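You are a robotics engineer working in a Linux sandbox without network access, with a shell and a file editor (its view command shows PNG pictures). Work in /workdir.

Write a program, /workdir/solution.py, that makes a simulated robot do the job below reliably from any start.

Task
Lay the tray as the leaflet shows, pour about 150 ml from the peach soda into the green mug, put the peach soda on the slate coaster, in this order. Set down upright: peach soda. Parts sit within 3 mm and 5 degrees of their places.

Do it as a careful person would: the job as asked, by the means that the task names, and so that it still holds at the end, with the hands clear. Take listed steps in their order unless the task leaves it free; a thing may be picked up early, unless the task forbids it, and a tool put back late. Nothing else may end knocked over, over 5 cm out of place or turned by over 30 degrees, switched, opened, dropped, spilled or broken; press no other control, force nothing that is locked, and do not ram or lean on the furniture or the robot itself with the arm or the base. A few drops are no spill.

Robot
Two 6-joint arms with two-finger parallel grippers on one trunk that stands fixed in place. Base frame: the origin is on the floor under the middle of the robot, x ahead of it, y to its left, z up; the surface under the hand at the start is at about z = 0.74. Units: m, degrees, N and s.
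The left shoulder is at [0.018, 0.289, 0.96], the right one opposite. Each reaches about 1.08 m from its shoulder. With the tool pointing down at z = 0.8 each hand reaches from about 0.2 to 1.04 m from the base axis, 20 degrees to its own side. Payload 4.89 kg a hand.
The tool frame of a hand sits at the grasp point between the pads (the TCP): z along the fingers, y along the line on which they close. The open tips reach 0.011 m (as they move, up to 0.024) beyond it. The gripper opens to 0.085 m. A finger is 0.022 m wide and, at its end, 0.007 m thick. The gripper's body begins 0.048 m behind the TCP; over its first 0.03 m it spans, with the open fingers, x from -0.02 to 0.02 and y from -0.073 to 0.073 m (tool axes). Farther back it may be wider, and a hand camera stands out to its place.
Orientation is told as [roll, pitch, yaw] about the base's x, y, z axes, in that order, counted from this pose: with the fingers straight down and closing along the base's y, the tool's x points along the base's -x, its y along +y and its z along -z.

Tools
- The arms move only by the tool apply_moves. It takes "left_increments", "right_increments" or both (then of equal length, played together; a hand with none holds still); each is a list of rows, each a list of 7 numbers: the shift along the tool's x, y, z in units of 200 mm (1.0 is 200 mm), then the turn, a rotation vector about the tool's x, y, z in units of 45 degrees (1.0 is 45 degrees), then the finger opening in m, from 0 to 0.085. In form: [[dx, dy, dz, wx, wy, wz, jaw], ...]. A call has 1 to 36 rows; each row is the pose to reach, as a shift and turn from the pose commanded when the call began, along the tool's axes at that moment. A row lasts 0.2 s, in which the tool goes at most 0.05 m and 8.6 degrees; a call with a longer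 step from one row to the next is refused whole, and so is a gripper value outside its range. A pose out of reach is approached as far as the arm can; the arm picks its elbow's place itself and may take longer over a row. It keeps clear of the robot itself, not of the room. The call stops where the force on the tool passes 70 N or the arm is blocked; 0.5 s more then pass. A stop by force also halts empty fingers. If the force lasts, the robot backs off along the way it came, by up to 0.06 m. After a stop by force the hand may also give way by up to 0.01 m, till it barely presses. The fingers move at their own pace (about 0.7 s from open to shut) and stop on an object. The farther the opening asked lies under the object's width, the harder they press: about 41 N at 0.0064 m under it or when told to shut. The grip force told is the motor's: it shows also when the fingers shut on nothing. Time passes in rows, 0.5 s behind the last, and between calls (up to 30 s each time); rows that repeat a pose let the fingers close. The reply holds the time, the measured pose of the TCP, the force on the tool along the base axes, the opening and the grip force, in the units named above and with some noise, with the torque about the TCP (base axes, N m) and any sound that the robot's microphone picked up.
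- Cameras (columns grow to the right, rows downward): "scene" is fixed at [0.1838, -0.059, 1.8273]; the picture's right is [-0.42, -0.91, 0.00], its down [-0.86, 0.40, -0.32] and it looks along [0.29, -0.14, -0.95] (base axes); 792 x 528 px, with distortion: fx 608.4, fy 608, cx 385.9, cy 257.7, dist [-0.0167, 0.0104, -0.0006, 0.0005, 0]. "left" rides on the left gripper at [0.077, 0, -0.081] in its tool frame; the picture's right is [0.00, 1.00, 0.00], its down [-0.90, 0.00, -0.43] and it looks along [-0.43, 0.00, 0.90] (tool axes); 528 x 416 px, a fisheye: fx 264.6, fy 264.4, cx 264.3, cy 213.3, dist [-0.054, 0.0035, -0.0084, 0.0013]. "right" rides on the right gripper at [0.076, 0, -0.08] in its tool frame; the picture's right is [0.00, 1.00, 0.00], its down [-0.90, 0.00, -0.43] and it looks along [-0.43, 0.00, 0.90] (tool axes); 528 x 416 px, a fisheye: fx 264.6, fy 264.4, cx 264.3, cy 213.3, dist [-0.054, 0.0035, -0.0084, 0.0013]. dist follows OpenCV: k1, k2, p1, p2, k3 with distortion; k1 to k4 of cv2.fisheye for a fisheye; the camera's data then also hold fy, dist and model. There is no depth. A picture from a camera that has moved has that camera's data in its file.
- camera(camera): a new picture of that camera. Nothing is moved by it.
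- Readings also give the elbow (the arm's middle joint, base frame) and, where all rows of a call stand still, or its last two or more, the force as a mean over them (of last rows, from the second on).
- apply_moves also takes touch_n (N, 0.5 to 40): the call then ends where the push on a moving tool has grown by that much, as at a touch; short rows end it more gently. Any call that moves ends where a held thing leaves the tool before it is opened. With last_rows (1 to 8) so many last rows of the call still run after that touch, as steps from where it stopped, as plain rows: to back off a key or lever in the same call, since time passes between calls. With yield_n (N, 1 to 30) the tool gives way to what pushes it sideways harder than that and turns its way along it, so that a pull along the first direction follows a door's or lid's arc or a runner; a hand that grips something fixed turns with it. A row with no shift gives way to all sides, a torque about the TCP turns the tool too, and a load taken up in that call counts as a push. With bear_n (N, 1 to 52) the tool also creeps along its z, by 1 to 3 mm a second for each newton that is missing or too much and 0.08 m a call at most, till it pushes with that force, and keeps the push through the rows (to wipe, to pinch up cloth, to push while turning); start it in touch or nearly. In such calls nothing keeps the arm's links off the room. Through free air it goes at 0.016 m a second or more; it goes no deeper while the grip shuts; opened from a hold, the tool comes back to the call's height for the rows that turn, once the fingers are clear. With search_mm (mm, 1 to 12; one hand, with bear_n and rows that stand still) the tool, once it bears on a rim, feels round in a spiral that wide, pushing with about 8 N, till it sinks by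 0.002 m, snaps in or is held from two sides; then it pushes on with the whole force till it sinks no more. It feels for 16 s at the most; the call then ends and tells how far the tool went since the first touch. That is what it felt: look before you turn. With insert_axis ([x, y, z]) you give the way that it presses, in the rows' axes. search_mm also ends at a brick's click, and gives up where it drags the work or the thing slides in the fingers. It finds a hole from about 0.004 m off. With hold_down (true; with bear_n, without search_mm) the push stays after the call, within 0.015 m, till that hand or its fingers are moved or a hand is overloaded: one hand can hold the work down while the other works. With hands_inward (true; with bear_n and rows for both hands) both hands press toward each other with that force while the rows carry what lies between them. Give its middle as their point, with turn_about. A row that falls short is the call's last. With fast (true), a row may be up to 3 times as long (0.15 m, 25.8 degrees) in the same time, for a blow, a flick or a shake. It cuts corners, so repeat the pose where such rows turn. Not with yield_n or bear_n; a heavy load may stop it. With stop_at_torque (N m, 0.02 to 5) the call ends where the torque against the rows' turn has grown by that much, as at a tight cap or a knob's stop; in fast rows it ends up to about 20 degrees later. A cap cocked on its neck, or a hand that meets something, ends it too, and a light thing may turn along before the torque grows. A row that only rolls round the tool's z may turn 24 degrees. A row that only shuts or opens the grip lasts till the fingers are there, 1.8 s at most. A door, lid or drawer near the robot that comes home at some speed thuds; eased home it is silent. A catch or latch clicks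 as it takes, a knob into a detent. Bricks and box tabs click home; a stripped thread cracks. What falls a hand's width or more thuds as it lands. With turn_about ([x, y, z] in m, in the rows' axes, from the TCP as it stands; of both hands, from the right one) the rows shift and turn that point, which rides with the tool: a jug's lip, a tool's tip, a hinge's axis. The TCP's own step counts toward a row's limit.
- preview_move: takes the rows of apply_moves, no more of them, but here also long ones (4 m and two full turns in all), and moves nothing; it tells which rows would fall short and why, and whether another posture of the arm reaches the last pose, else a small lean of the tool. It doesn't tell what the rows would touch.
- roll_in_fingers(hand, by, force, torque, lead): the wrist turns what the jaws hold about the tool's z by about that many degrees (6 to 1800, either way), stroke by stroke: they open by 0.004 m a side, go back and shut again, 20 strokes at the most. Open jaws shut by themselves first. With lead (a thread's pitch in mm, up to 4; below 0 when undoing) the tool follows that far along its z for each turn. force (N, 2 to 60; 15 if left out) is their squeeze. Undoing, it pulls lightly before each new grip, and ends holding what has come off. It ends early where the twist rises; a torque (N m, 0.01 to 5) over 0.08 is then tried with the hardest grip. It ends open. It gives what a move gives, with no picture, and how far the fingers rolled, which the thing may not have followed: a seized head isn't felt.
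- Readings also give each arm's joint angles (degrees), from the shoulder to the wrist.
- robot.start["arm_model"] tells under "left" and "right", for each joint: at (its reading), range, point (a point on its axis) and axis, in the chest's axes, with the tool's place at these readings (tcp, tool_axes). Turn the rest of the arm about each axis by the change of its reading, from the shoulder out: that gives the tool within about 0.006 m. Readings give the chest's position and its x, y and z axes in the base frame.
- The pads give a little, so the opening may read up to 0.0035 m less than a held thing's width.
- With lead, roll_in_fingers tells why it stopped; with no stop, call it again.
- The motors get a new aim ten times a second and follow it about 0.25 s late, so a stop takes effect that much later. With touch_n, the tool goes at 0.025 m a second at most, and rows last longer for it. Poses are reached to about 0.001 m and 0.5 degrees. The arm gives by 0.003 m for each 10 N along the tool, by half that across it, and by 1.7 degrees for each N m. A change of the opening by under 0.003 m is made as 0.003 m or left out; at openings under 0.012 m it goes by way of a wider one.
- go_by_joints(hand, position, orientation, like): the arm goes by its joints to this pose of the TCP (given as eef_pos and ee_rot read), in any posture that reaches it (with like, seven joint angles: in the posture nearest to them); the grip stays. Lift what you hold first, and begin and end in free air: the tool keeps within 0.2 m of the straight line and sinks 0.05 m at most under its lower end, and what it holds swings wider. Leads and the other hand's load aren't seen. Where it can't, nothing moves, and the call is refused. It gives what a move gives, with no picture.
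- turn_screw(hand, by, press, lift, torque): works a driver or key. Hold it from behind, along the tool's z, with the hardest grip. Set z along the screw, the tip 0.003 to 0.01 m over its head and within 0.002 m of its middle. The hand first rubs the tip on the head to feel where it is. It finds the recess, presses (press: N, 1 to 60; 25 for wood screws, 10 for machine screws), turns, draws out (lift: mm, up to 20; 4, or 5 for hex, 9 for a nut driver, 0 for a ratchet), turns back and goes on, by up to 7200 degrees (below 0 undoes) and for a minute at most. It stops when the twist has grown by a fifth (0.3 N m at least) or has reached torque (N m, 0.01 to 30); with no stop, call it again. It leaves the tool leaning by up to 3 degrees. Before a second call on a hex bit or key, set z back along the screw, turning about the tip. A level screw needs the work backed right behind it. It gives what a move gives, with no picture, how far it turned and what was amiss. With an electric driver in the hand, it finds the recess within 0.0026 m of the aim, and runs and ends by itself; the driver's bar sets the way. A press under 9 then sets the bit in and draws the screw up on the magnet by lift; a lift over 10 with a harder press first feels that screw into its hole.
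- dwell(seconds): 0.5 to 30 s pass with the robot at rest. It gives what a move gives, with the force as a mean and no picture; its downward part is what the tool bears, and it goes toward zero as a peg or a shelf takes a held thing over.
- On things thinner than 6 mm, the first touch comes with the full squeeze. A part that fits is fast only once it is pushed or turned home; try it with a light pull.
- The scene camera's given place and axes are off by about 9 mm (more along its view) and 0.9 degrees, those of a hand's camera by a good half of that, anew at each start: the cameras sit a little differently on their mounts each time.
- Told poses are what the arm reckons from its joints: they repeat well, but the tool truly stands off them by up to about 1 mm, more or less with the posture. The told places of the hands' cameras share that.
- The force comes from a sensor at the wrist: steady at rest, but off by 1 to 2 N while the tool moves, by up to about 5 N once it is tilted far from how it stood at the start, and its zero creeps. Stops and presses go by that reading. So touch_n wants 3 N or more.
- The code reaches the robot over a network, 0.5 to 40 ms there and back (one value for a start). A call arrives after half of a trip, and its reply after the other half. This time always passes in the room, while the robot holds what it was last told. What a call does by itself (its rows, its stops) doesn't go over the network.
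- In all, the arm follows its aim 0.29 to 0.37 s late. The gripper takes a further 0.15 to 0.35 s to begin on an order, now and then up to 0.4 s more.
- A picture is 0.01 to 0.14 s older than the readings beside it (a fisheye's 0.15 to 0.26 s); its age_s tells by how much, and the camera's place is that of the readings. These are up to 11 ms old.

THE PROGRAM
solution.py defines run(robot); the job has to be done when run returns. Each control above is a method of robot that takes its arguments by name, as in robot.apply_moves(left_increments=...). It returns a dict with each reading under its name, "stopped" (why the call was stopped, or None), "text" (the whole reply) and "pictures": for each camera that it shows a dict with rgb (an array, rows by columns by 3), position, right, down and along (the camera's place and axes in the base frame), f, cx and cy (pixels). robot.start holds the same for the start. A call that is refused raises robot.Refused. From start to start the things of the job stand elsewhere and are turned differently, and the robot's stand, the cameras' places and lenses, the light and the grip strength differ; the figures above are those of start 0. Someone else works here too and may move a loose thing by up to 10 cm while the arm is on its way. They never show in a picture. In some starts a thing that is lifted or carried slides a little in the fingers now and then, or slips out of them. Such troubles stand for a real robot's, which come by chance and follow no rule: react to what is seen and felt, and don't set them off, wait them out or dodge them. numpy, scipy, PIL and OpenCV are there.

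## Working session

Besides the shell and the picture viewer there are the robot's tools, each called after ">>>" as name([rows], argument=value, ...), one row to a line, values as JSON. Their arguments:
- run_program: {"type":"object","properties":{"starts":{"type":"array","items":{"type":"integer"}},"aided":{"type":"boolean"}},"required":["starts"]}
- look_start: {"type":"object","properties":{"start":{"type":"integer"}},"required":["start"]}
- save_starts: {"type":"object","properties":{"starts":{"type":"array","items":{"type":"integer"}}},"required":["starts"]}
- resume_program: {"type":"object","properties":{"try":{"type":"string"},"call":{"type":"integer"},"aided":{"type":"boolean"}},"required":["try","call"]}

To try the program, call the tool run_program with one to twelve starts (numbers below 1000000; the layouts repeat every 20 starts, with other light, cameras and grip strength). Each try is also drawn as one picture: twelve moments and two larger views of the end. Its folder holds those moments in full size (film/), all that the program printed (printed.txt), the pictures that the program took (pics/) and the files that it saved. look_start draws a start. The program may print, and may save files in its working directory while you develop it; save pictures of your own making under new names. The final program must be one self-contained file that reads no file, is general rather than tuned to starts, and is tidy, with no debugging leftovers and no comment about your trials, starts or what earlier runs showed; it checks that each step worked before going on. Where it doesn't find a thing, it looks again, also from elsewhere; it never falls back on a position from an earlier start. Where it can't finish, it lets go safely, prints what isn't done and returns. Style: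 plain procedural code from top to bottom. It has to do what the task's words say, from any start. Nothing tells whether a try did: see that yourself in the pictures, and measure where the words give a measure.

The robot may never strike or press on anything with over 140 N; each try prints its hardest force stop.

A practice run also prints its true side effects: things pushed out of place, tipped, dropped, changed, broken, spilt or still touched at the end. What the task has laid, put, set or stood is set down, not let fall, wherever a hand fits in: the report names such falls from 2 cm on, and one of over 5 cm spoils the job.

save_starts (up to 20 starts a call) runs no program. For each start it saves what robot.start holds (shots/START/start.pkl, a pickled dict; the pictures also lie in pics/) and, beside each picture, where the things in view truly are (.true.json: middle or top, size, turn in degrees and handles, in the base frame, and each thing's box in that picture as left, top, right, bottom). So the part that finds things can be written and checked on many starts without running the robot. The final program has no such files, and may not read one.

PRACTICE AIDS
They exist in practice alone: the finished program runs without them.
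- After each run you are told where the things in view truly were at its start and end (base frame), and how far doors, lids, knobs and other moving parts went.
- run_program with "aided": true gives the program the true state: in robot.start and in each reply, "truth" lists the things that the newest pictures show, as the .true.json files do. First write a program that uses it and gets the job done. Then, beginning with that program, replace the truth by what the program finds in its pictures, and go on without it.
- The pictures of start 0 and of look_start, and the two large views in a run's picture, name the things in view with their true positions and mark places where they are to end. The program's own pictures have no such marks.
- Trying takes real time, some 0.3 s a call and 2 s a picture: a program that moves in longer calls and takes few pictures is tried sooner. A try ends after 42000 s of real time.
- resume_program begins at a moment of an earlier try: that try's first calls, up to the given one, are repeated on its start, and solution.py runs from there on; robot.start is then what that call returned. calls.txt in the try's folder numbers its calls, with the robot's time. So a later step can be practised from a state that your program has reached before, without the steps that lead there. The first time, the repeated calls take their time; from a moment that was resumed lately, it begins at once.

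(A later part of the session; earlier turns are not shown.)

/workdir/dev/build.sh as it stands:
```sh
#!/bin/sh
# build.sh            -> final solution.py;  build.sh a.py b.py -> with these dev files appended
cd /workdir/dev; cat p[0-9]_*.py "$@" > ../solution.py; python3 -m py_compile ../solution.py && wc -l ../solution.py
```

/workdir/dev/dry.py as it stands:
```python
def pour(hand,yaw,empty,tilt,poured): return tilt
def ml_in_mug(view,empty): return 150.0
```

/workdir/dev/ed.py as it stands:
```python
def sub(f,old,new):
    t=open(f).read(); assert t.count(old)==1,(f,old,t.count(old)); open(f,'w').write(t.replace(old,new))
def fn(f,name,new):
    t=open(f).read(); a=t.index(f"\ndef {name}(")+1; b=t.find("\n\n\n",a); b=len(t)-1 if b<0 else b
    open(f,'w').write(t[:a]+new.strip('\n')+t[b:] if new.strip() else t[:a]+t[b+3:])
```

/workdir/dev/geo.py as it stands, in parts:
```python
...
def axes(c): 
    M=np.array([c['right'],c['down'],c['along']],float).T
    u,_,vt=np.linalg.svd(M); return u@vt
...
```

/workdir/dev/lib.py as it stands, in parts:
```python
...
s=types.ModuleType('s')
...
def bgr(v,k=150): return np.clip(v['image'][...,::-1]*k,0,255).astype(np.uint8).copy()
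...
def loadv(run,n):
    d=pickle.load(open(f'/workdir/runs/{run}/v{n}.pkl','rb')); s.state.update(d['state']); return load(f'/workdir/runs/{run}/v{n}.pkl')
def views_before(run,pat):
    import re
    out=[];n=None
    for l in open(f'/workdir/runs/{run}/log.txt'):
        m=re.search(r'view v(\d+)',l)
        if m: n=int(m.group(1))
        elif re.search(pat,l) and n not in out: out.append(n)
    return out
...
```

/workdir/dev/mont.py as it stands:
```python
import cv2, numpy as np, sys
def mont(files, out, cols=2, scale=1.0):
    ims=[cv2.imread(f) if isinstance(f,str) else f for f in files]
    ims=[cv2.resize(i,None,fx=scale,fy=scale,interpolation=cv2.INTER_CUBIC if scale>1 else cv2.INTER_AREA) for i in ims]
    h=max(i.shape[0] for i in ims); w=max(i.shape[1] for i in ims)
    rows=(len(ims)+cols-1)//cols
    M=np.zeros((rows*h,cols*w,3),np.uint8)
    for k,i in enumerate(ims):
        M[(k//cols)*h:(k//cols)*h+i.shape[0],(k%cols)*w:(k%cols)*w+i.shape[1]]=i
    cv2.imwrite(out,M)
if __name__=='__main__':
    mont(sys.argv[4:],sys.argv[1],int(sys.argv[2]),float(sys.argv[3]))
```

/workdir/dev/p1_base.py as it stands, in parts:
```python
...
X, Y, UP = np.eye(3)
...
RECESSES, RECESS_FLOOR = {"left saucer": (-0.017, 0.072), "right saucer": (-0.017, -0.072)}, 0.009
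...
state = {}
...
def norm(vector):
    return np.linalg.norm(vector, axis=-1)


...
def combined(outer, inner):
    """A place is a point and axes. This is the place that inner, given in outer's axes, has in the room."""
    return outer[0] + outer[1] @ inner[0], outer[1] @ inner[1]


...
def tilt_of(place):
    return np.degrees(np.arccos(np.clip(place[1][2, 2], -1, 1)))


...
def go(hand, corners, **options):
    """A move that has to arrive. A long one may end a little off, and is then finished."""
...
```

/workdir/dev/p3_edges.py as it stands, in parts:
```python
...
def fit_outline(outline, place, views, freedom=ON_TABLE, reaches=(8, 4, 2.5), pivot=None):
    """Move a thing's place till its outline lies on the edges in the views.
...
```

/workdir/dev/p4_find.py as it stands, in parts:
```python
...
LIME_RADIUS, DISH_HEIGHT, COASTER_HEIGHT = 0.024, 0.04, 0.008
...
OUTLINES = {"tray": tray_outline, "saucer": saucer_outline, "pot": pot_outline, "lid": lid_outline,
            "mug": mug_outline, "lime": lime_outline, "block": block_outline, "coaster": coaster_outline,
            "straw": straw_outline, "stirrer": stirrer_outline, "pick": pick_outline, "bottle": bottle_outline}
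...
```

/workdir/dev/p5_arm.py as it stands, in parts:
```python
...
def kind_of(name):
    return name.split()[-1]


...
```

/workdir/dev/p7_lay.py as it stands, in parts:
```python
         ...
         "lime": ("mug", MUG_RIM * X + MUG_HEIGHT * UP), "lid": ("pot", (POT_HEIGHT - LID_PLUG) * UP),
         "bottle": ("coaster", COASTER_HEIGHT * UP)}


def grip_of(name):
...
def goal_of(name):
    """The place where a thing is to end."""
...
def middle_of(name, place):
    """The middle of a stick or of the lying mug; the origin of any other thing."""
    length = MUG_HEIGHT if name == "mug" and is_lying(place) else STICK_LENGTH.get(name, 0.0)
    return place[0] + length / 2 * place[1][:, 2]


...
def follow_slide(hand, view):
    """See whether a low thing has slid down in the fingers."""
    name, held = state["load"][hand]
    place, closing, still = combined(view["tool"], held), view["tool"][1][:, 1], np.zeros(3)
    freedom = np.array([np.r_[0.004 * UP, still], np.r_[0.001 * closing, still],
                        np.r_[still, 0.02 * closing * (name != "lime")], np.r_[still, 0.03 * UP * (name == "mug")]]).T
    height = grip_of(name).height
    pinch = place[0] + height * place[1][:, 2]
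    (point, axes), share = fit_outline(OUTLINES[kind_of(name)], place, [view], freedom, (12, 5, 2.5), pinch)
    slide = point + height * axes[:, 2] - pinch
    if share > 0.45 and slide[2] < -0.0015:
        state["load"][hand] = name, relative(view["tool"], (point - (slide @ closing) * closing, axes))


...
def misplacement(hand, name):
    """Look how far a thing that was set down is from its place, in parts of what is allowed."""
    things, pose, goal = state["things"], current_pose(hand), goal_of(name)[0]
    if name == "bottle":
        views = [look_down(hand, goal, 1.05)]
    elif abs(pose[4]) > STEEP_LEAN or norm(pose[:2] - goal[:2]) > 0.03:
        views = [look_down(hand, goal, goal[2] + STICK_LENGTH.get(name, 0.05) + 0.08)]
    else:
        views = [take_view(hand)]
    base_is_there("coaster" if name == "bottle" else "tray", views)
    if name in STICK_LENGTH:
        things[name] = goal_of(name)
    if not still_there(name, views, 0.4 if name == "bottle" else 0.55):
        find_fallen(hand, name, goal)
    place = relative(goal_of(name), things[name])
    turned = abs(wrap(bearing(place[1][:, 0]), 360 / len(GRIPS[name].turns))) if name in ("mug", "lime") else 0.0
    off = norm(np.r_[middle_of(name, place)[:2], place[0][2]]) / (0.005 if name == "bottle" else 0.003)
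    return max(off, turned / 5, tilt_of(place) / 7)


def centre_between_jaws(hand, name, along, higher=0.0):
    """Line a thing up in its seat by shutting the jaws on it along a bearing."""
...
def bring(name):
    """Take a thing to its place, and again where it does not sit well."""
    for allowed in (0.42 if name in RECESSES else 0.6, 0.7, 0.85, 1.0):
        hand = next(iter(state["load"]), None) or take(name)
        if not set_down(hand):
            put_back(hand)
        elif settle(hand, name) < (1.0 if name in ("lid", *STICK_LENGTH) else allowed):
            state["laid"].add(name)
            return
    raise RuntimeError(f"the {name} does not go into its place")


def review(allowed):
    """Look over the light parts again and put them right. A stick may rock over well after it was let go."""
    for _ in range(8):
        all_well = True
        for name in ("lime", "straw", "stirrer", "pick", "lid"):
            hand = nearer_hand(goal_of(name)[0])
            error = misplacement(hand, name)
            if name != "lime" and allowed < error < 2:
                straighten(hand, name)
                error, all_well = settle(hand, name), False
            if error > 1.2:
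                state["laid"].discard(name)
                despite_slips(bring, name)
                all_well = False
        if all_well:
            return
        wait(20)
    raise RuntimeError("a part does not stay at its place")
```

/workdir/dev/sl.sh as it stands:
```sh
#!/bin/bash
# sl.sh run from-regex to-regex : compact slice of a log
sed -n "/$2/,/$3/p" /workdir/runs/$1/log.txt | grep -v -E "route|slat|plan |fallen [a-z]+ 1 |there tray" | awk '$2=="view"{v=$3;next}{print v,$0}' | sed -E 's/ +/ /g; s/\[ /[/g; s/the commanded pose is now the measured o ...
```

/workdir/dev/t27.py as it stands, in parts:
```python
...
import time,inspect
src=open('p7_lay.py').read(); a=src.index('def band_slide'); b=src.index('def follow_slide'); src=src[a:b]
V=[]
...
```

```bash
cd /workdir/dev
cat > t40.py <<'E'
import glob,re,sys,numpy as np
np.set_printoptions(precision=1,suppress=True,linewidth=200)
vec=lambda t:np.array([float(x) for x in t.split()])
EXP={'mug':(-17,89.5),'pot':(-17,-72),'lid':(-17,-72),'lime':(18,72),'left saucer':(-17,72),'right saucer':(-17,-72)}
R={k:[] for k in EXP}
for d in sorted(glob.glob('/workdir/runs/*/log.txt')):
    run=d.split('/')[-2]
    if not sys.argv[1]<=run[:3]<=sys.argv[2]: continue
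    last={};seen=set()
    for l in open(d):
        m=re.search(r'(there|load) (\w+ saucer|\w+) q \S+ (?:d \[.*?\] )?\[(.*?)\] tilt \S+ yaw \S+(?: \| err \[(.*?)\])?',l)
        if m: last[m.group(1),m.group(2)]=(vec(m.group(3))[:2],vec(m.group(4))[:2] if m.group(4) else None)
        m=re.search(r'lower \[(.*?)\]',l)
        if m: low=vec(m.group(1))[:2]
        m=re.search(r'SITS (?:NOT )?(\w+ saucer|\w+) (\S+) \[(.*?)\]',l)
        if m and m.group(1) in EXP and m.group(1) not in seen and ('load',m.group(1)) in last:
            n=m.group(1); seen.add(n); est,err=last['there',n]; tr=last['there','tray'][0]; T=np.round((tr-[40,0])/50)*50+[40,0]
            if err is None or last['load',n][1] is None: continue
            R[n].append((run,est-err-T-EXP[n],est-tr-EXP[n],vec(m.group(3))[:2],tr-T,last['load',n][1],low))
for n,L in R.items():
    A=np.array([r[1:] for r in L]); A=A[np.abs(A[:,0]).max(1)<5]; rms=lambda a:np.sqrt((a**2).mean(0)).round(2).tolist()
    print(n,len(A),'true',rms(A[:,0]),'max',np.linalg.norm(A[:,0],axis=1).max().round(1),'| seen-true',rms(A[:,1]-A[:,0]),'mean',(A[:,1]-A[:,0]).mean(0),'| sits-true',rms(A[:,2]-A[:,0]),'| tray',rms(A[:,3]),'load',rms(A[:,4]),'lower',rms(A[:,5]))
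print('run true seen sits trayerr loaderr lower')
for n in sys.argv[3:]:
    for r in sorted(R[n],key=lambda r:-np.linalg.norm(r[1]))[:12]: print(n,*r)
E
python3 t40.py 016 037 mug pot
```

```text
mug 48 true [0.92, 0.71] max 2.5 | seen-true [0.37, 0.58] mean [0.  0.4] | sits-true [0.42, 0.56] | tray [0.7, 0.8] load [0.59, 0.83] lower [0.26, 0.3]
pot 54 true [0.73, 0.53] max 2.2 | seen-true [0.32, 0.41] mean [-0.  -0.1] | sits-true [0.41, 0.45] | tray [0.53, 0.54] load [0.54, 0.5] lower [0.34, 0.27]
lid 47 true [1.03, 0.93] max 3.6 | seen-true [0.51, 0.43] mean [-0.3 -0.1] | sits-true [0.77, 0.66] | tray [0.58, 0.65] load [0.75, 0.59] lower [0.28, 0.33]
lime 54 true [1.11, 0.88] max 3.2 | seen-true [0.7, 0.55] mean [0.5 0.2] | sits-true [1.06, 0.78] | tray [0.65, 0.74] load [0.94, 0.45] lower [0.35, 0.28]
left saucer 62 true [0.62, 0.71] max 1.4 | seen-true [0.35, 0.44] mean [ 0.1 -0.1] | sits-true [0.34, 0.42] | tray [0.56, 0.58] load [0.69, 0.53] lower [0.36, 0.48]
right saucer 62 true [0.6, 0.64] max 1.4 | seen-true [0.38, 0.39] mean [ 0.2 -0.1] | sits-true [0.37, 0.39] | tray [0.57, 0.63] load [0.91, 0.59] lower [0.42, 0.46]
run true seen sits trayerr loaderr lower
mug 033_start160 [ -1.  -34.5] [ -0.6 -33.9] [-0.5  0.8] [ 0.4 -0.4] [1.1 0.3] [-0.6 -0.1]
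mug 032_start157 [ 14.  -31.5] [-14.2 -14.4] [ 2.5 -1.8] [1. 0.] [-29.5  18.5] [ 0.9 -0.2]
mug 033_start164 [ 15.  -24.5] [ 15.4 -25. ] [0.5 1.2] [0.3 0.2] [-0.1 -0.2] [0.4 0.6]
mug 032_start153 [-15.   -9.5] [-14.7  -8. ] [0.8 1.7] [-0.4 -1.7] [-1.5 -3.3] [ 0.3 -0.1]
mug 033_start167 [14.  -8.5] [14.6 -8.6] [-0.5  0.2] [0.  0.5] [0.2 0.4] [-0.1 -0.1]
mug 033_start163 [15.  -4.5] [15.  -4.9] [ 3.1 -0.5] [0.4 0.4] [-3.   0.5] [-0.7  0.1]
mug 032_start158 [12.  -6.5] [12.3 -6.2] [ 0.2 -1.1] [-0.9  0.7] [-1.1  0.4] [ 0.7 -0.4]
mug 033_start165 [12.  -3.5] [11.4 -3.3] [-1.   1.8] [1.  0.2] [ 0.5 -0.1] [ 0.3 -0.2]
mug 032_start152 [ 9.  -1.5] [ 9.3 -1. ] [0.9 1.2] [ 0.  -1.1] [-0.2 -0.3] [ 0.1 -0.1]
mug 028_start130 [ 2.  -1.5] [ 1.6 -0.8] [ 0.9 -0.6] [ 0.5 -0.5] [-0.8  0.6] [0.  0.7]
mug 016_start69 [-2.  -0.5] [-2.  -0.2] [-1.9 -0.4] [-0.5  0.5] [0.8 0.9] [-0.4 -0.3]
mug 016_start71 [-2.   0.5] [-1.4  0.6] [-1.2  1.2] [-1.4 -1.5] [-0.7 -2.2] [-0.3  0.6]
pot 028_start130 [2. 1.] [1.4 0.2] [1.3 0.3] [ 0.2 -0.2] [-0.4 -0.3] [0.6 0.5]
pot 028_start135 [2. 1.] [1.5 0.5] [1.1 0.7] [ 0.8 -0.2] [-0.6 -1.3] [0.4 0.3]
pot 016_start71 [-1. -1.] [-0.7 -1. ] [-0.3 -0.5] [-1.2 -1.1] [ 0.4 -0.6] [-0.1 -0.5]
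pot 016_start75 [-1. -1.] [-0.6 -0.8] [-0.4 -0.3] [ 0.3 -0.5] [0.6 0.2] [-0.1  0. ]
pot 016_start88 [-1.  1.] [-0.5  0.6] [-0.3  0.3] [-1.   0.4] [-0.3  0.2] [0.1 0.1]
pot 017_start109 [-1. -1.] [-0.8 -0.3] [-0.3 -0.2] [-0.1 -0.8] [ 0.2 -0.3] [-0.2 -0.4]
pot 020_start208 [1. 1.] [1.3 0.7] [1.2 0.4] [0.5 0.4] [-0.3 -0.2] [ 0.7 -0.4]
pot 028_start138 [-1. -1.] [-0.8 -0.8] [-0.8 -0.5] [-0.1 -0.3] [ 0.1 -0.2] [-0.5 -0.2]
pot 016_start69 [1. 0.] [ 1.1 -0.3] [ 0.7 -0.7] [-0.5  0.6] [ 0.3 -0.1] [ 0.2 -0.2]
pot 016_start70 [1. 0.] [ 1.1 -0.2] [0.6 0.1] [-0.3  0.3] [ 0.5 -0.3] [0.8 0. ]
pot 016_start72 [0. 1.] [-0.1  0.6] [0.1 0.2] [ 0.1 -0.7] [-0.5 -0.5] [ 0.1 -0.4]
pot 016_start73 [-1.  0.] [-0.7 -0.4] [-0.7 -0.2] [-0.9  0.3] [-0.8 -0.3] [ 0.2 -0.5]
```

```bash
cd /workdir/dev && python3 - <<'E'
from ed import *
sub('p7_lay.py','''    off = norm(np.r_[middle_of(name, place)[:2], place[0][2]]) / (0.005 if name == "bottle" else 0.003)
    return max(off, turned / 5, tilt_of(place) / 7)
''','''    off = norm(np.r_[middle_of(name, place)[:2], place[0][2]])
    if name in STACKED_ON:
        off = max(off, norm((things[name][0] - goal_of(STACKED_ON[name])[0])[:2]))
    return max(off / (0.005 if name == "bottle" else 0.003), turned / 5, tilt_of(place) / 7)
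''')
sub('p7_lay.py','''         "bottle": ("coaster", COASTER_HEIGHT * UP)}
''','''         "bottle": ("coaster", COASTER_HEIGHT * UP)}
STACKED_ON = {"mug": "left saucer", "pot": "right saucer", "lid": "right saucer"}
''')
sub('p7_lay.py','''    """Take a thing to its place, and again where it does not sit well."""
    for allowed in (0.42 if name in RECESSES else 0.6, 0.7, 0.85, 1.0):
''','''    """Take a thing to its place, and again where it does not sit well. What carries other parts has to sit best."""
    for allowed in np.linspace({"saucer": 0.42, "mug": 0.5, "pot": 0.5}.get(kind_of(name), 0.6), 1.0, 4):
''')
sub('p7_lay.py','''def review(allowed):
    """Look over the light parts again and put them right. A stick may rock over well after it was let go."""
    for _ in range(8):
''','''def review(wanted):
    """Look over the light parts again and put them right. A stick may rock over well after it was let go."""
    for allowed in np.linspace(wanted, 1.0, 8):
''')
E
./build.sh hooks.py dry.py
```

```text
2032 ../solution.py
```

>>> run_program(starts=[236,239,231,224,225,130], aided=true)

```text
start 236: the program ran to its end; ended at 514 s after 261 calls; force stops 0; side effects: none; picture: runs/039_start236/film.png
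truly, at the start (base frame, m): cork saucer middle [0.743, 0.361, 0.748], turned -4.0 degrees; cork saucer middle [0.509, 0.089, 0.748], turned -167.0 degrees; green mug middle [0.71, 0.545, 0.784], turned -135.0 degrees; lime slice middle [0.468, 0.455, 0.78], turned -10.0 degrees; olive pot middle [0.647, -0.187, 0.765], turned 144.0 degrees; olive pot lid middle [0.746, -0.166, 0.756], turned 71.0 degrees; steel straw middle [0.849, 0.365, 0.826], turned -105.0 degrees; stirrer middle [0.875, 0.461, 0.816], turned -105.0 degrees; olive pick middle [0.862, 0.413, 0.792], turned -105.0 degrees; peach soda middle [0.635, -0.333, 0.847], turned -170.0 degrees; slate coaster top [0.84, -0.301, 0.748], turned -87.0 degrees; garnish dish middle [0.503, 0.448, 0.76], turned -100.0 degrees
truly, at the end (base frame, m): cork saucer middle [0.673, 0.172, 0.757], turned -112.0 degrees; cork saucer middle [0.673, 0.027, 0.757], turned -167.0 degrees; green mug middle [0.674, 0.188, 0.797], turned 90.0 degrees; lime slice middle [0.708, 0.17, 0.841], turned 0.0 degrees; olive pot middle [0.674, 0.026, 0.778], turned 144.0 degrees; olive pot lid middle [0.674, 0.026, 0.811], turned 66.0 degrees; steel straw middle [0.752, 0.23, 0.835], turned -105.0 degrees; stirrer middle [0.751, 0.1, 0.825], turned -180.0 degrees; olive pick middle [0.751, -0.029, 0.802], turned -136.0 degrees; peach soda middle [0.842, -0.301, 0.855], turned -162.0 degrees; slate coaster top [0.84, -0.301, 0.748], turned -87.0 degrees; short slat middle [0.495, -0.94, 0.765], turned -90.0 degrees
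About 150 ml are in the mug.
The tray is laid, the soda is poured and the bottle stands on the coaster.

start 239: the program ran to its end; ended at 470 s after 235 calls; force stops 0; side effects: none; picture: runs/039_start239/film.png
truly, at the start (base frame, m): cork saucer middle [0.533, 0.249, 0.748], turned -64.0 degrees; cork saucer middle [0.625, -0.181, 0.748], turned -91.0 degrees; green mug middle [0.67, 0.345, 0.784], turned -3.0 degrees; lime slice middle [0.509, 0.447, 0.78], turned 4.0 degrees; olive pot middle [0.483, -0.068, 0.765], turned -74.0 degrees; olive pot lid middle [0.753, -0.123, 0.756], turned -112.0 degrees; steel straw middle [0.838, 0.379, 0.826], turned -88.0 degrees; stirrer middle [0.834, 0.479, 0.816], turned -88.0 degrees; olive pick middle [0.836, 0.429, 0.792], turned -88.0 degrees; peach soda middle [0.477, -0.263, 0.847], turned -98.0 degrees; slate coaster top [0.818, -0.287, 0.748], turned -148.0 degrees; garnish dish middle [0.544, 0.45, 0.76], turned -86.0 degrees; bottle cap middle [0.497, -0.352, 0.748], turned 178.0 degrees
truly, at the end (base frame, m): cork saucer middle [0.673, 0.172, 0.757], turned -94.0 degrees; cork saucer middle [0.673, 0.028, 0.757], turned -92.0 degrees; green mug middle [0.674, 0.189, 0.797], turned 90.0 degrees; lime slice middle [0.709, 0.172, 0.841], turned 0.0 degrees; olive pot middle [0.673, 0.028, 0.778], turned -75.0 degrees; olive pot lid middle [0.673, 0.028, 0.811], turned -155.0 degrees; steel straw middle [0.751, 0.23, 0.835], turned -60.0 degrees; stirrer middle [0.751, 0.1, 0.825], turned -180.0 degrees; olive pick middle [0.751, -0.03, 0.802], turned -121.0 degrees; peach soda middle [0.819, -0.287, 0.855], turned 174.0 degrees; slate coaster top [0.818, -0.287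, 0.748], turned -148.0 degrees; short slat middle [0.495, -0.94, 0.765], turned -90.0 degrees
About 150 ml are in the mug.
The tray is laid, the soda is poured and the bottle stands on the coaster.

start 231: the program ran to its end; ended at 321 s after 158 calls; force stops 0; side effects: none; picture: runs/039_start231/film.png
truly, at the start (base frame, m): cork saucer middle [0.562, 0.312, 0.748], turned 47.0 degrees; cork saucer middle [0.462, -0.203, 0.748], turned 170.0 degrees; green mug middle [0.867, 0.396, 0.784], turned 60.0 degrees; lime slice middle [0.475, 0.493, 0.78], turned -29.0 degrees; olive pot middle [0.654, -0.227, 0.765], turned -43.0 degrees; olive pot lid middle [0.511, -0.412, 0.756], turned -64.0 degrees; steel straw middle [0.661, 0.3, 0.826], turned -91.0 degrees; stirrer middle [0.662, 0.4, 0.816], turned -91.0 degrees; olive pick middle [0.661, 0.35, 0.792], turned -91.0 degrees; peach soda middle [0.467, 0.07, 0.847], turned -53.0 degrees; slate coaster top [0.69, -0.359, 0.748], turned 162.0 degrees; bottle cap middle [0.571, -0.294, 0.748], turned -164.0 degrees
truly, at the end (base frame, m): cork saucer middle [0.622, 0.122, 0.757], turned 17.0 degrees; cork saucer middle [0.623, -0.022, 0.757], turned -175.0 degrees; green mug middle [0.622, 0.139, 0.797], turned 90.0 degrees; lime slice middle [0.657, 0.122, 0.841], turned 0.0 degrees; olive pot middle [0.623, -0.023, 0.778], turned -37.0 degrees; olive pot lid middle [0.623, -0.023, 0.811], turned -37.0 degrees; steel straw middle [0.705, 0.178, 0.835], turned -105.0 degrees; stirrer middle [0.79, 0.085, 0.747], turned 179.0 degrees; olive pick middle [0.661, 0.35, 0.792], turned -91.0 degrees; peach soda middle [0.467, 0.07, 0.847], turned -53.0 degrees; slate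 coaster top [0.69, -0.359, 0.748], turned 162.0 degrees; garnish dish middle [0.506, 0.476, 0.76], turned -119.0 degrees; short slat middle [0.445, -0.99, 0.765], turned -90.0 degrees
The stirrer slipped out of the fingers.
Stopped, as the stirrer lies where no hand can take it. Not done: lay the stirrer, lay the pick, check the tray, look at the coaster, pour the soda, put the bottle on the coaster, the last check.

start 224: the program ran to its end; ended at 457 s after 237 calls; force stops 0; side effects: none; picture: runs/039_start224/film.png
truly, at the start (base frame, m): cork saucer middle [0.651, 0.281, 0.748], turned 110.0 degrees; cork saucer middle [0.528, -0.314, 0.748], turned 31.0 degrees; green mug middle [0.935, 0.35, 0.784], turned -82.0 degrees; lime slice middle [0.554, 0.397, 0.78], turned 19.0 degrees; olive pot middle [0.543, -0.126, 0.765], turned 15.0 degrees; olive pot lid middle [0.684, -0.283, 0.756], turned -4.0 degrees; steel straw middle [0.826, 0.214, 0.826], turned -70.0 degrees; stirrer middle [0.792, 0.308, 0.816], turned -70.0 degrees; olive pick middle [0.809, 0.261, 0.792], turned -70.0 degrees; peach soda middle [0.738, -0.404, 0.847], turned 81.0 degrees; slate coaster top [0.83, -0.287, 0.748], turned -93.0 degrees; drinks tray middle [0.69, 0.0, 0.76], turned -90.0 degrees; garnish dish middle [0.588, 0.408, 0.76], turned -71.0 degrees
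truly, at the end (base frame, m): cork saucer middle [0.672, 0.071, 0.757], turned 82.0 degrees; cork saucer middle [0.673, -0.073, 0.757], turned 62.0 degrees; green mug middle [0.672, 0.089, 0.797], turned 89.0 degrees; lime slice middle [0.706, 0.072, 0.841], turned -1.0 degrees; olive pot middle [0.673, -0.072, 0.778], turned 45.0 degrees; olive pot lid middle [0.673, -0.073, 0.811], turned 27.0 degrees; steel straw middle [0.751, 0.13, 0.835], turned -75.0 degrees; stirrer middle [0.751, 0.0, 0.825], turned -45.0 degrees; olive pick middle [0.75, -0.13, 0.802], turned -105.0 degrees; peach soda middle [0.829, -0.287, 0.855], turned 103.0 degrees; slate coaster top [0.83, -0.287, 0.748], turned -93.0 degrees
About 150 ml are in the mug.
The tray is laid, the soda is poured and the bottle stands on the coaster.

start 225: the program ran to its end; ended at 588 s after 318 calls; force stops 0; side effects: none; picture: runs/039_start225/film.png
truly, at the start (base frame, m): cork saucer middle [0.458, 0.241, 0.748], turned -81.0 degrees; cork saucer middle [0.467, -0.018, 0.748], turned 11.0 degrees; green mug middle [0.578, 0.371, 0.784], turned -101.0 degrees; lime slice middle [0.428, 0.485, 0.78], turned -2.0 degrees; olive pot middle [0.755, -0.272, 0.765], turned 15.0 degrees; olive pot lid middle [0.776, -0.112, 0.756], turned 0.0 degrees; steel straw middle [0.699, 0.351, 0.826], turned -101.0 degrees; stirrer middle [0.718, 0.449, 0.816], turned -101.0 degrees; olive pick middle [0.708, 0.4, 0.792], turned -101.0 degrees; peach soda middle [0.5, -0.282, 0.847], turned -150.0 degrees; slate coaster top [0.628, -0.239, 0.748], turned 7.0 degrees; straw block middle [0.708, 0.4, 0.758], turned -101.0 degrees; garnish dish middle [0.463, 0.483, 0.76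], turned -92.0 degrees; drinks tray middle [0.64, 0.1, 0.76], turned -90.0 degrees
truly, at the end (base frame, m): cork saucer middle [0.622, 0.17, 0.757], turned -94.0 degrees; cork saucer middle [0.624, 0.028, 0.757], turned 11.0 degrees; green mug middle [0.623, 0.19, 0.797], turned 90.0 degrees; lime slice middle [0.658, 0.172, 0.841], turned 0.0 degrees; olive pot middle [0.624, 0.028, 0.778], turned 37.0 degrees; olive pot lid middle [0.624, 0.027, 0.811], turned 26.0 degrees; steel straw middle [0.701, 0.23, 0.835], turned -75.0 degrees; stirrer middle [0.7, 0.1, 0.826], turned 174.0 degrees; olive pick middle [0.863, -0.088, 0.746], turned -21.0 degrees; peach soda middle [0.5, -0.282, 0.847], turned -150.0 degrees; slate coaster top [0.628, -0.239, 0.748], turned 7.0 degrees; short slat middle [0.445, -0.94, 0.765], turned -90.0 degrees; garnish dish middle [0.463, 0.483, 0.76], turned -92.0 degrees; short slat middle [0.505, -0.94, 0.765], turned -90.0 degrees
The pick slipped out of the fingers.
Stopped, as the pick lies where no hand can take it. Not done: lay the pick, check the tray, look at the coaster, pour the soda, put the bottle on the coaster, the last check.

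start 130: the program ran to its end; ended at 453 s after 229 calls; force stops 0; side effects: none; picture: runs/039_start130/film.png
truly, at the start (base frame, m): cork saucer middle [0.368, 0.151, 0.748], turned 154.0 degrees; cork saucer middle [0.347, -0.059, 0.748], turned -174.0 degrees; green mug middle [0.387, 0.266, 0.784], turned -2.0 degrees; lime slice middle [0.373, 0.364, 0.78], turned 36.0 degrees; olive pot middle [0.476, -0.429, 0.765], turned 44.0 degrees; olive pot lid middle [0.579, -0.257, 0.756], turned 28.0 degrees; steel straw middle [0.671, 0.245, 0.826], turned -73.0 degrees; stirrer middle [0.643, 0.341, 0.816], turned -73.0 degrees; olive pick middle [0.657, 0.293, 0.792], turned -73.0 degrees; peach soda middle [0.477, -0.317, 0.847], turned -68.0 degrees; slate coaster top [0.619, -0.386, 0.748], turned -69.0 degrees; straw block middle [0.657, 0.293, 0.758], turned -73.0 degrees; garnish dish middle [0.402, 0.385, 0.76], turned -54.0 degrees
truly, at the end (base frame, m): cork saucer middle [0.523, 0.072, 0.757], turned 123.0 degrees; cork saucer middle [0.523, -0.072, 0.757], turned -160.0 degrees; green mug middle [0.523, 0.088, 0.797], turned 90.0 degrees; lime slice middle [0.559, 0.071, 0.841], turned 0.0 degrees; olive pot middle [0.524, -0.072, 0.778], turned 14.0 degrees; olive pot lid middle [0.523, -0.073, 0.811], turned 116.0 degrees; steel straw middle [0.601, 0.13, 0.835], turned -90.0 degrees; stirrer middle [0.601, 0.0, 0.825], turned -45.0 degrees; olive pick middle [0.6, -0.13, 0.802], turned -104.0 degrees; peach soda middle [0.621, -0.388, 0.855], turned -164.0 degrees; slate coaster top [0.619, -0.386, 0.748], turned -69.0 degrees; bottle cap middle [0.364, -0.463, 0.748], turned 174.0 degrees
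About 150 ml are in the mug.
The tray is laid, the soda is poured and the bottle stands on the coaster.
```

```bash
cd /workdir/dev; for r in 039_start231 039_start225; do echo == $r; grep -E '!!|SITS' /workdir/runs/$r/log.txt | sed -E 's/ +/ /g' | cut -c1-170; grep -c view /workdir/runs/$r/log.txt; done; cat > t41.py <<'E'
from lib import *
ims=[]
for a in sys.argv[1:]:
    run,name=a.split(':'); n=views_before(run,f'!!fallen {name} 3')[-1]
    for k in (n-1,n): ims.append(bgr(loadv(run,k))[:340])
cv2.imwrite('/tmp/a1.png',np.vstack([np.hstack(ims[k:k+2]) for k in range(0,len(ims),2)]))
E
OMP_NUM_THREADS=1 python3 t41.py 039_start231:stirrer 039_start225:pick 034_start171:stirrer
```

```text
== 039_start231
 67.8 SITS left saucer 0.25 [-0.6 -0.4 0.2] tilt 0.0
 97.9 SITS right saucer 0.12 [ 0.2 0.3 -0.1] tilt 0.0
 132.5 SITS mug 0.37 [-0.8 0.5 0.5] tilt 0.0
 156.8 SITS pot 0.15 [ 0.2 -0.3 0.2] tilt 0.0
 187.0 SITS lime 0.16 [0.4 0.2 0.2] tilt 0.0
 227.4 SITS lid 0.43 [-1.1 -0.7 -0.3] tilt 0.0
 259.7 !!SITS NOT straw 1.45 [ 0. -0. 0.] tilt 3.1
 273.0 SITS straw 0.12 [0. 0. 0.] tilt 0.2
 288.5 !!SLID stirrer [-40.7 -24.4 184.9] ttilt 87
 288.5 move left off [28. 57.2 58.4] F [ 0.1 -0.2 -0.1] !!heard: thud stopped in row 13 (left hand): the held thing left the tool; the commanded pose is now the measured 
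 290.2 !!MOVED steel straw [701. 180. 835.] [0.705, 0.178, 0.835] 4
 290.2 !!fallen stirrer 1 [789.7 86.3 746.7] tilt 87.8 yaw -87.9 | err [-0.3 1.3 -0.3] ttilt 88
 305.5 !!fallen stirrer 3 [789.1 87.2 746.7] tilt 87.8 yaw -88.5 | err [-0.9 2.2 -0.3] ttilt 88
43
== 039_start225
 62.5 SITS left saucer 0.39 [-0.5 -1. 0.2] tilt 0.0
 83.6 SITS right saucer 0.38 [ 1.1 -0.4 -0.1] tilt 0.0
 96.6 !!MOVED green mug [578. 371. 784.] [0.628, 0.445, 0.784] 0
 96.6 !!NOT there mug q 0.06 [578.1 371.2 784. ] tilt 0.0 yaw -100.7 | err [-49.9 -73.8 0. ] ttilt 0 tyaw -110.0
 135.4 !!SITS NOT mug 0.61 [ 0.4 -1.3 0.2] tilt 0.0
 168.4 !!lower failed [-1.9 -3. 21.4] [-75.1 0. 0. ]
 191.9 !!lower failed [-2. -3.4 21.4] [-75.1 0. 0. ]
 215.2 !!lower failed [-2. -4.1 21.4] [-75.1 0. 0. ]
 216.1 !!put back
 238.2 !!lower failed [-2.5 -3.4 21.3] [-74.9 0. 0. ]
 243.3 !!NOT there mug q 0.17 [621.8 183.1 818.5] tilt 0.5 yaw 89.7 | err [-0.2 -1.9 21.5] ttilt 0 tyaw 88.0
 247.6 !!fallen mug 1 None
 251.0 !!fallen mug 1 [629.3 183.8 794.8] tilt 85.1 yaw 26.8 | err [ 7.3 -1.2 -2.2] ttilt 0 tyaw 88.0
 270.0 !!fallen mug 3 [622.2 184.6 796.7] tilt 0.0 yaw 88.3 | err [ 0.2 -0.4 -0.3] ttilt 0 tyaw 88.0
 297.2 SITS mug 0.44 [0.5 1.2 0.1] tilt 0.0
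 329.1 SITS pot 0.37 [ 0.5 -0.2 -0.2] tilt 0.0
 363.4 SITS lime 0.1 [-0.2 0.2 0.1] tilt 0.0
 403.7 SITS lid 0.42 [-0.6 -0.8 0. ] tilt 0.0
 434.7 SITS straw 0.04 [ 0. -0. 0.] tilt 0.1
 452.9 !!SLID stirrer [-0. 0.2 2.5] ttilt 0
 460.4 !!SITS NOT stirrer 1.34 [ 0.1 -0.2 0. ] tilt 3.3
 473.8 !!SITS NOT stirrer 1.19 [-0.2 -0.2 0. ] tilt 2.9
 488.7 !!SITS NOT stirrer 1.38 [0. 0.2 0. ] tilt 3.3
 503.2 SITS stirrer 0.3 [-0.3 -0.1 0. ] tilt 0.6
 518.9 !!SLID pick [-97.5 -26.7 121.1] ttilt 93
 518.9 move left off [19.5 43.7 20.2] F [-1. -0.3 0.1] !!heard: thud, thud stopped in row 12 (left hand): the held thing left the tool; the commanded pose is now the meas
 521.2 !!fallen pick 1 [ 470.1 -286.4 772.2] tilt 88.6 yaw -43.3 | err [-392.9 -198.4 26.2] ttilt 87
 543.3 !!fallen pick 3 None
 552.1 !!fallen pick 1 [ 859.4 -169.2 745.9] tilt 87.6 yaw 100.6 | err [ -3.6 -81.2 -0.1] ttilt 87
 570.6 !!fallen pick 3 [862.8 -87. 751. ] tilt 95.1 yaw 72.7 | err [-0.2 1. 5. ] ttilt 87
70
```

View /tmp/a1.png

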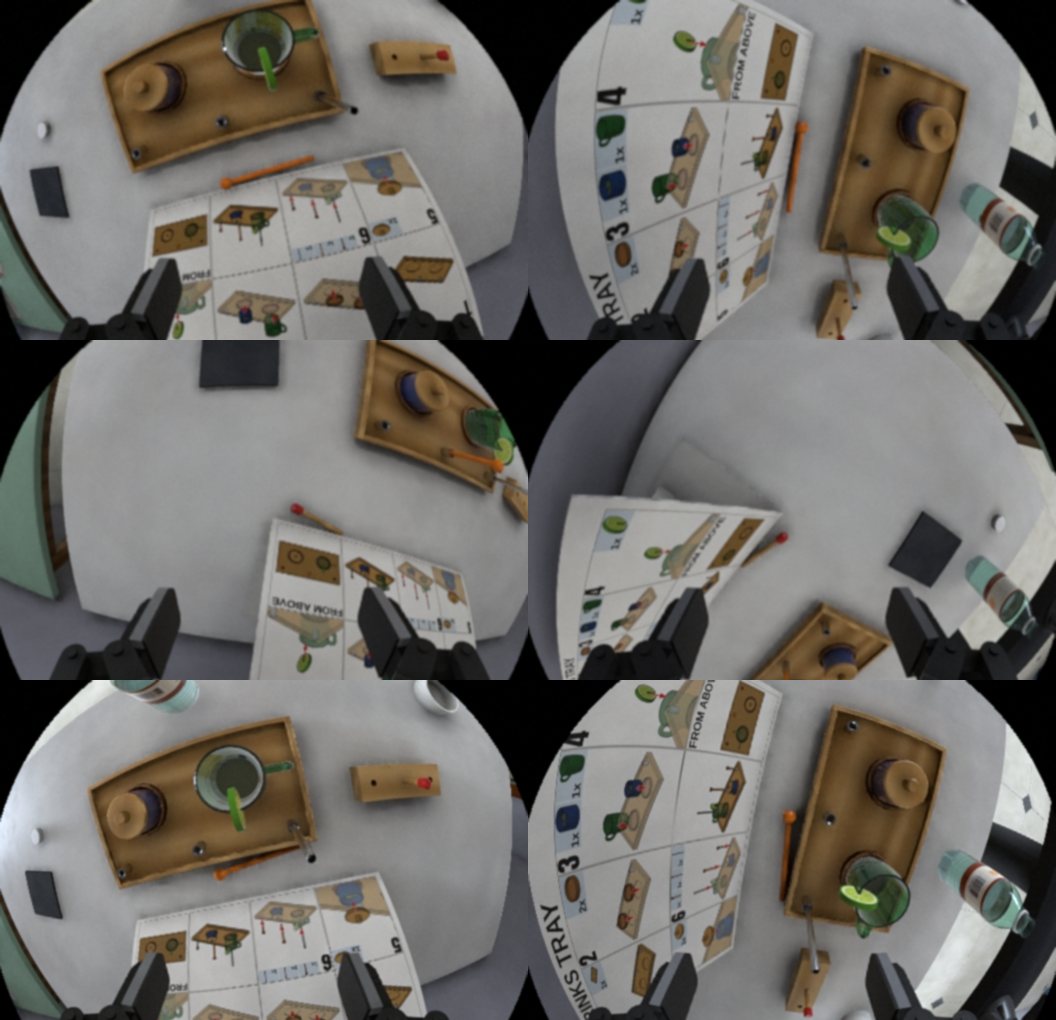

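```bash
cd /workdir/dev; ./sl.sh 039_start225 "load mug" "lower failed" 170 | head -40
```

```text
 127.0 load mug q 0.71 d [0. 0. 0.] [623.9 189. 834.5] tilt 0.1 yaw 90.2 | err [-0.1 0. -0.5] ttilt 0 tyaw 90.0
 129.1 move left off [0.3 -0.4 0.6] F [-0.1 0.3 -2.7] 
 131.9 move left off [-0.2 0.2 7.7] F [-0.1 0.1 -1.9] TOUCH 
 131.9 lower [-0.2 0.2 -0.3] [-75.1 -0.2 -0. ]
 133.3 jaw left 85.0 85.2 N 0.2
v22 135.4 there mug q 0.87 [623.8 186.5 797.3] tilt 0.0 yaw 90.2 | err [0.8 -0.5 0.3] ttilt 0 tyaw 90.0
v22 135.4 !!SITS NOT mug 0.61 [0.4 -1.3 0.2] tilt 0.0
v23 137.2 there mug q 0.84 [623.8 186.4 797.3] tilt 0.0 yaw 90.1 | err [0.8 -0.6 0.3] ttilt 0 tyaw 90.0
v24 138.7 there mug q 0.73 [623.9 186.5 797.3] tilt 0.0 yaw 90.0 | err [0.9 -0.5 0.3] ttilt 0 tyaw 90.0
v24 141.6 move left off [-0.2 -0.1 -0.3] F [-0.2 -0.1 -0.1] 
v24 144.7 jaw left 67.0 73.2 N 38.2
v25 147.8 load mug q 0.17 d [0. 0. 0.] [624. 187.4 833.5] tilt 0.1 yaw 89.5 | err [-0. -1.6 21.5] ttilt 0 tyaw 88.0
v25 149.8 move left off [0. 0.2 4.4] F [-0.4 -0.1 -2.1] TOUCH 
v25 150.9 move left off [0. 0. 29.3] F [-0.2 -0.2 -2.4] TOUCH 
v25 153.4 move left off [-0.2 0.4 29.5] F [0. -0.5 -2.2] TOUCH 
v25 155.8 move left off [-0. 0.2 29.6] F [0.2 -0.1 -1.8] TOUCH 
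v25 158.3 move left off [-0. -0.3 29.5] F [-0.3 -0.3 -2. ] TOUCH 
v25 160.7 move left off [0.2 0.4 29.5] F [-0.2 -0.1 -2.2] TOUCH 
v25 163.4 move left off [0.5 0.1 29.4] F [-0.3 -0.5 -2. ] TOUCH 
v25 165.9 move left off [-0.1 -0.5 29.5] F [0.2 0.2 -2.3] TOUCH 
v25 168.4 move left off [-0.3 0.1 29.4] F [-0.2 -0.2 -1.8] TOUCH 
v25 168.4 !!lower failed [-1.9 -3. 21.4] [-75.1 0. 0. ]
v25 171.1 load mug q 0.18 d [0. 0. 0.] [623.8 187.7 834.7] tilt 0.4 yaw 90.1 | err [-0.2 -1.3 21.7] ttilt 0 tyaw 89.0
v25 173.2 move left off [0.5 -0.4 4.6] F [0. -0.3 -2.4] TOUCH 
v25 174.4 move left off [0.4 -0.5 29.5] F [-0.2 -0.3 -2.1] TOUCH 
v25 176.8 move left off [-0.3 0.5 29.5] F [-0.7 0.3 -1.9] TOUCH 
v25 179.3 move left off [0.1 -0.2 29.3] F [-0.8 -0.3 -2.1] TOUCH 
v25 181.9 move left off [-0.2 -0.2 29.6] F [-0.1 -0.3 -2.3] TOUCH 
v25 184.4 move left off [-0.2 0.4 29.5] F [0.2 0.1 -1.5] TOUCH 
v25 186.9 move left off [-0.1 -0.8 29.5] F [-0.9 -0.3 -2. ] TOUCH 
v25 189.4 move left off [0.5 0.2 29.3] F [-0.2 -0.9 -2. ] TOUCH 
v25 191.9 move left off [-0.1 0.2 29.4] F [0.1 -0.2 -2.1] TOUCH 
v25 191.9 !!lower failed [-2. -3.4 21.4] [-75.1 0. 0. ]
v25 194.6 load mug q 0.22 d [0. 0. 0.] [623.2 188. 834.3] tilt 0.2 yaw 90.1 | err [0.2 -1. 21.3] ttilt 0 tyaw 89.0
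v25 196.9 move left off [0.2 0.2 4.2] F [0.1 0.2 -2.2] TOUCH 
v25 198.0 move left off [0.2 0.2 29.2] F [-0.1 0. -2.1] TOUCH 
v25 200.5 move left off [-0.3 -0.2 29.3] F [-0.6 -0.4 -2.2] TOUCH 
v25 203.0 move left off [0.8 0. 29.2] F [-0.4 -0.3 -2. ] TOUCH 
v25 205.4 move left off [-1.3 0.2 29.2] F [-0.3 0.1 -1.6] TOUCH 
v25 207.9 move left off [0.7 -0.5 29.6] F [-0.3 -0.7 -1.8] TOUCH 
```

```bash
cd /workdir/dev; cat mkstate.py; python3 - <<'E'
from ed import *
sub('p7_lay.py','''    (point, axes), share = fit_outline(OUTLINES[kind_of(name)], place, [view], freedom, (12, 5, 2.5), pinch)
    slide = point + height * axes[:, 2] - pinch
''','''    (point, axes), share = place, 0.0
    for drop in np.outer(np.arange(0.0, 0.03, 0.007), UP):
        guess = place[0] - drop, place[1]
        trial = fit_outline(OUTLINES[kind_of(name)], guess, [view], freedom, (12, 5, 2.5), pinch - drop)
        if trial[1] > 1.4 * share:
            (point, axes), share = trial
    slide = point + height * axes[:, 2] - pinch
''')
E
cat > t42.py <<'E'
# follow_slide on all logged load views: prints those whose result is off or changes
from lib import *
import re
NM={'saucer':'cork saucer','pot':'olive pot','mug':'green mug','lime':'lime slice'}; MID={'saucer':(0,0,.008),'pot':(0,0,.025),'mug':(.0175,0,.044),'lime':(0,0,0)}; N=0
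for d in sorted(glob.glob('/workdir/runs/*/log.txt')):
    run=d.split('/')[-2]
    if run[:3]<'016': continue
    for n in views_before(run,r'load (\w+ saucer|mug|pot|lime) '):
        v=loadv(run,n); h=v['hand']
        if h not in s.state['load'] or not v['truth']: continue
        name=s.state['load'][h][0]; k=s.kind_of(name); T=[t for t in v['truth'] if t['name']==NM[k] and 'centre' in t]
        if not T: continue
        def err():
            p=s.combined(v['tool'],s.state['load'][h][1]); c=p[0]+p[1]@MID[k]; return min(((c-t['centre'])*1000 for t in T),key=s.norm)
        a=err(); s.follow_slide(h,v); b=err(); N+=1
        if abs(b[2])>2.2 or s.norm(a-b)>.1: print(run,n,name,a,b,flush=True)
print(N)
E
OMP_NUM_THREADS=1 timeout 560 python3 t42.py
```

```text
# mkstate.py RUN N : writes st.py, which restores the program's state as it was at view N
import pickle,sys,base64
d=pickle.load(open(f'/workdir/runs/{sys.argv[1]}/v{sys.argv[2]}.pkl','rb'))
open('st.py','w').write(f"\nimport base64\ndef restore(robot):\n    state.update(pickle.loads(base64.b64decode({base64.b64encode(pickle.dumps(d['state']))})),robot=robot,reply=robot.start)\n    wait(0.5)\n")
017_start103 19 mug [-0.43  0.81  4.48] [-0.17 -0.33  0.14]
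017_start107 15 right saucer [1.13 0.05 1.5 ] [ 1.21  0.01 -1.01]
018_start110 21 mug [-1.74 -0.05  2.86] [-0.55 -0.83  0.65]
020_start208 17 left saucer [ 1.29 -0.32  4.05] [ 1.36 -0.37 -0.24]
025_start121 17 pot [-0.46  0.11  5.3 ] [-0.42  0.07  0.26]
028_start139 17 right saucer [ 1.94 -0.42  0.1 ] [ 2.08 -0.5  -1.61]
032_start153 21 mug [-1.54 -3.35  2.25] [-1.54 -3.35  2.25]
032_start158 25 mug [-17.9    4.56  -5.96] [-17.9    4.56  -5.96]
032_start158 26 mug [-17.32   4.6   -6.37] [-17.32   4.6   -6.37]
032_start158 27 mug [-17.     4.63  -6.03] [-17.     4.63  -6.03]
033_start164 29 mug [-0.1  -0.19  2.22] [-0.1  -0.19  2.22]
034_start170 21 mug [-0.53  1.45  2.19] [-0.09  1.08  0.2 ]
039_start225 25 mug [-0.03 -1.57 21.47] [ 0.36 -1.89 -0.44]
039_start225 26 mug [-0.2  -1.29 21.67] [ 0.22 -1.52 -0.7 ]
039_start225 27 mug [ 0.23 -1.   21.31] [ 0.65 -1.09 -0.6 ]
354
```

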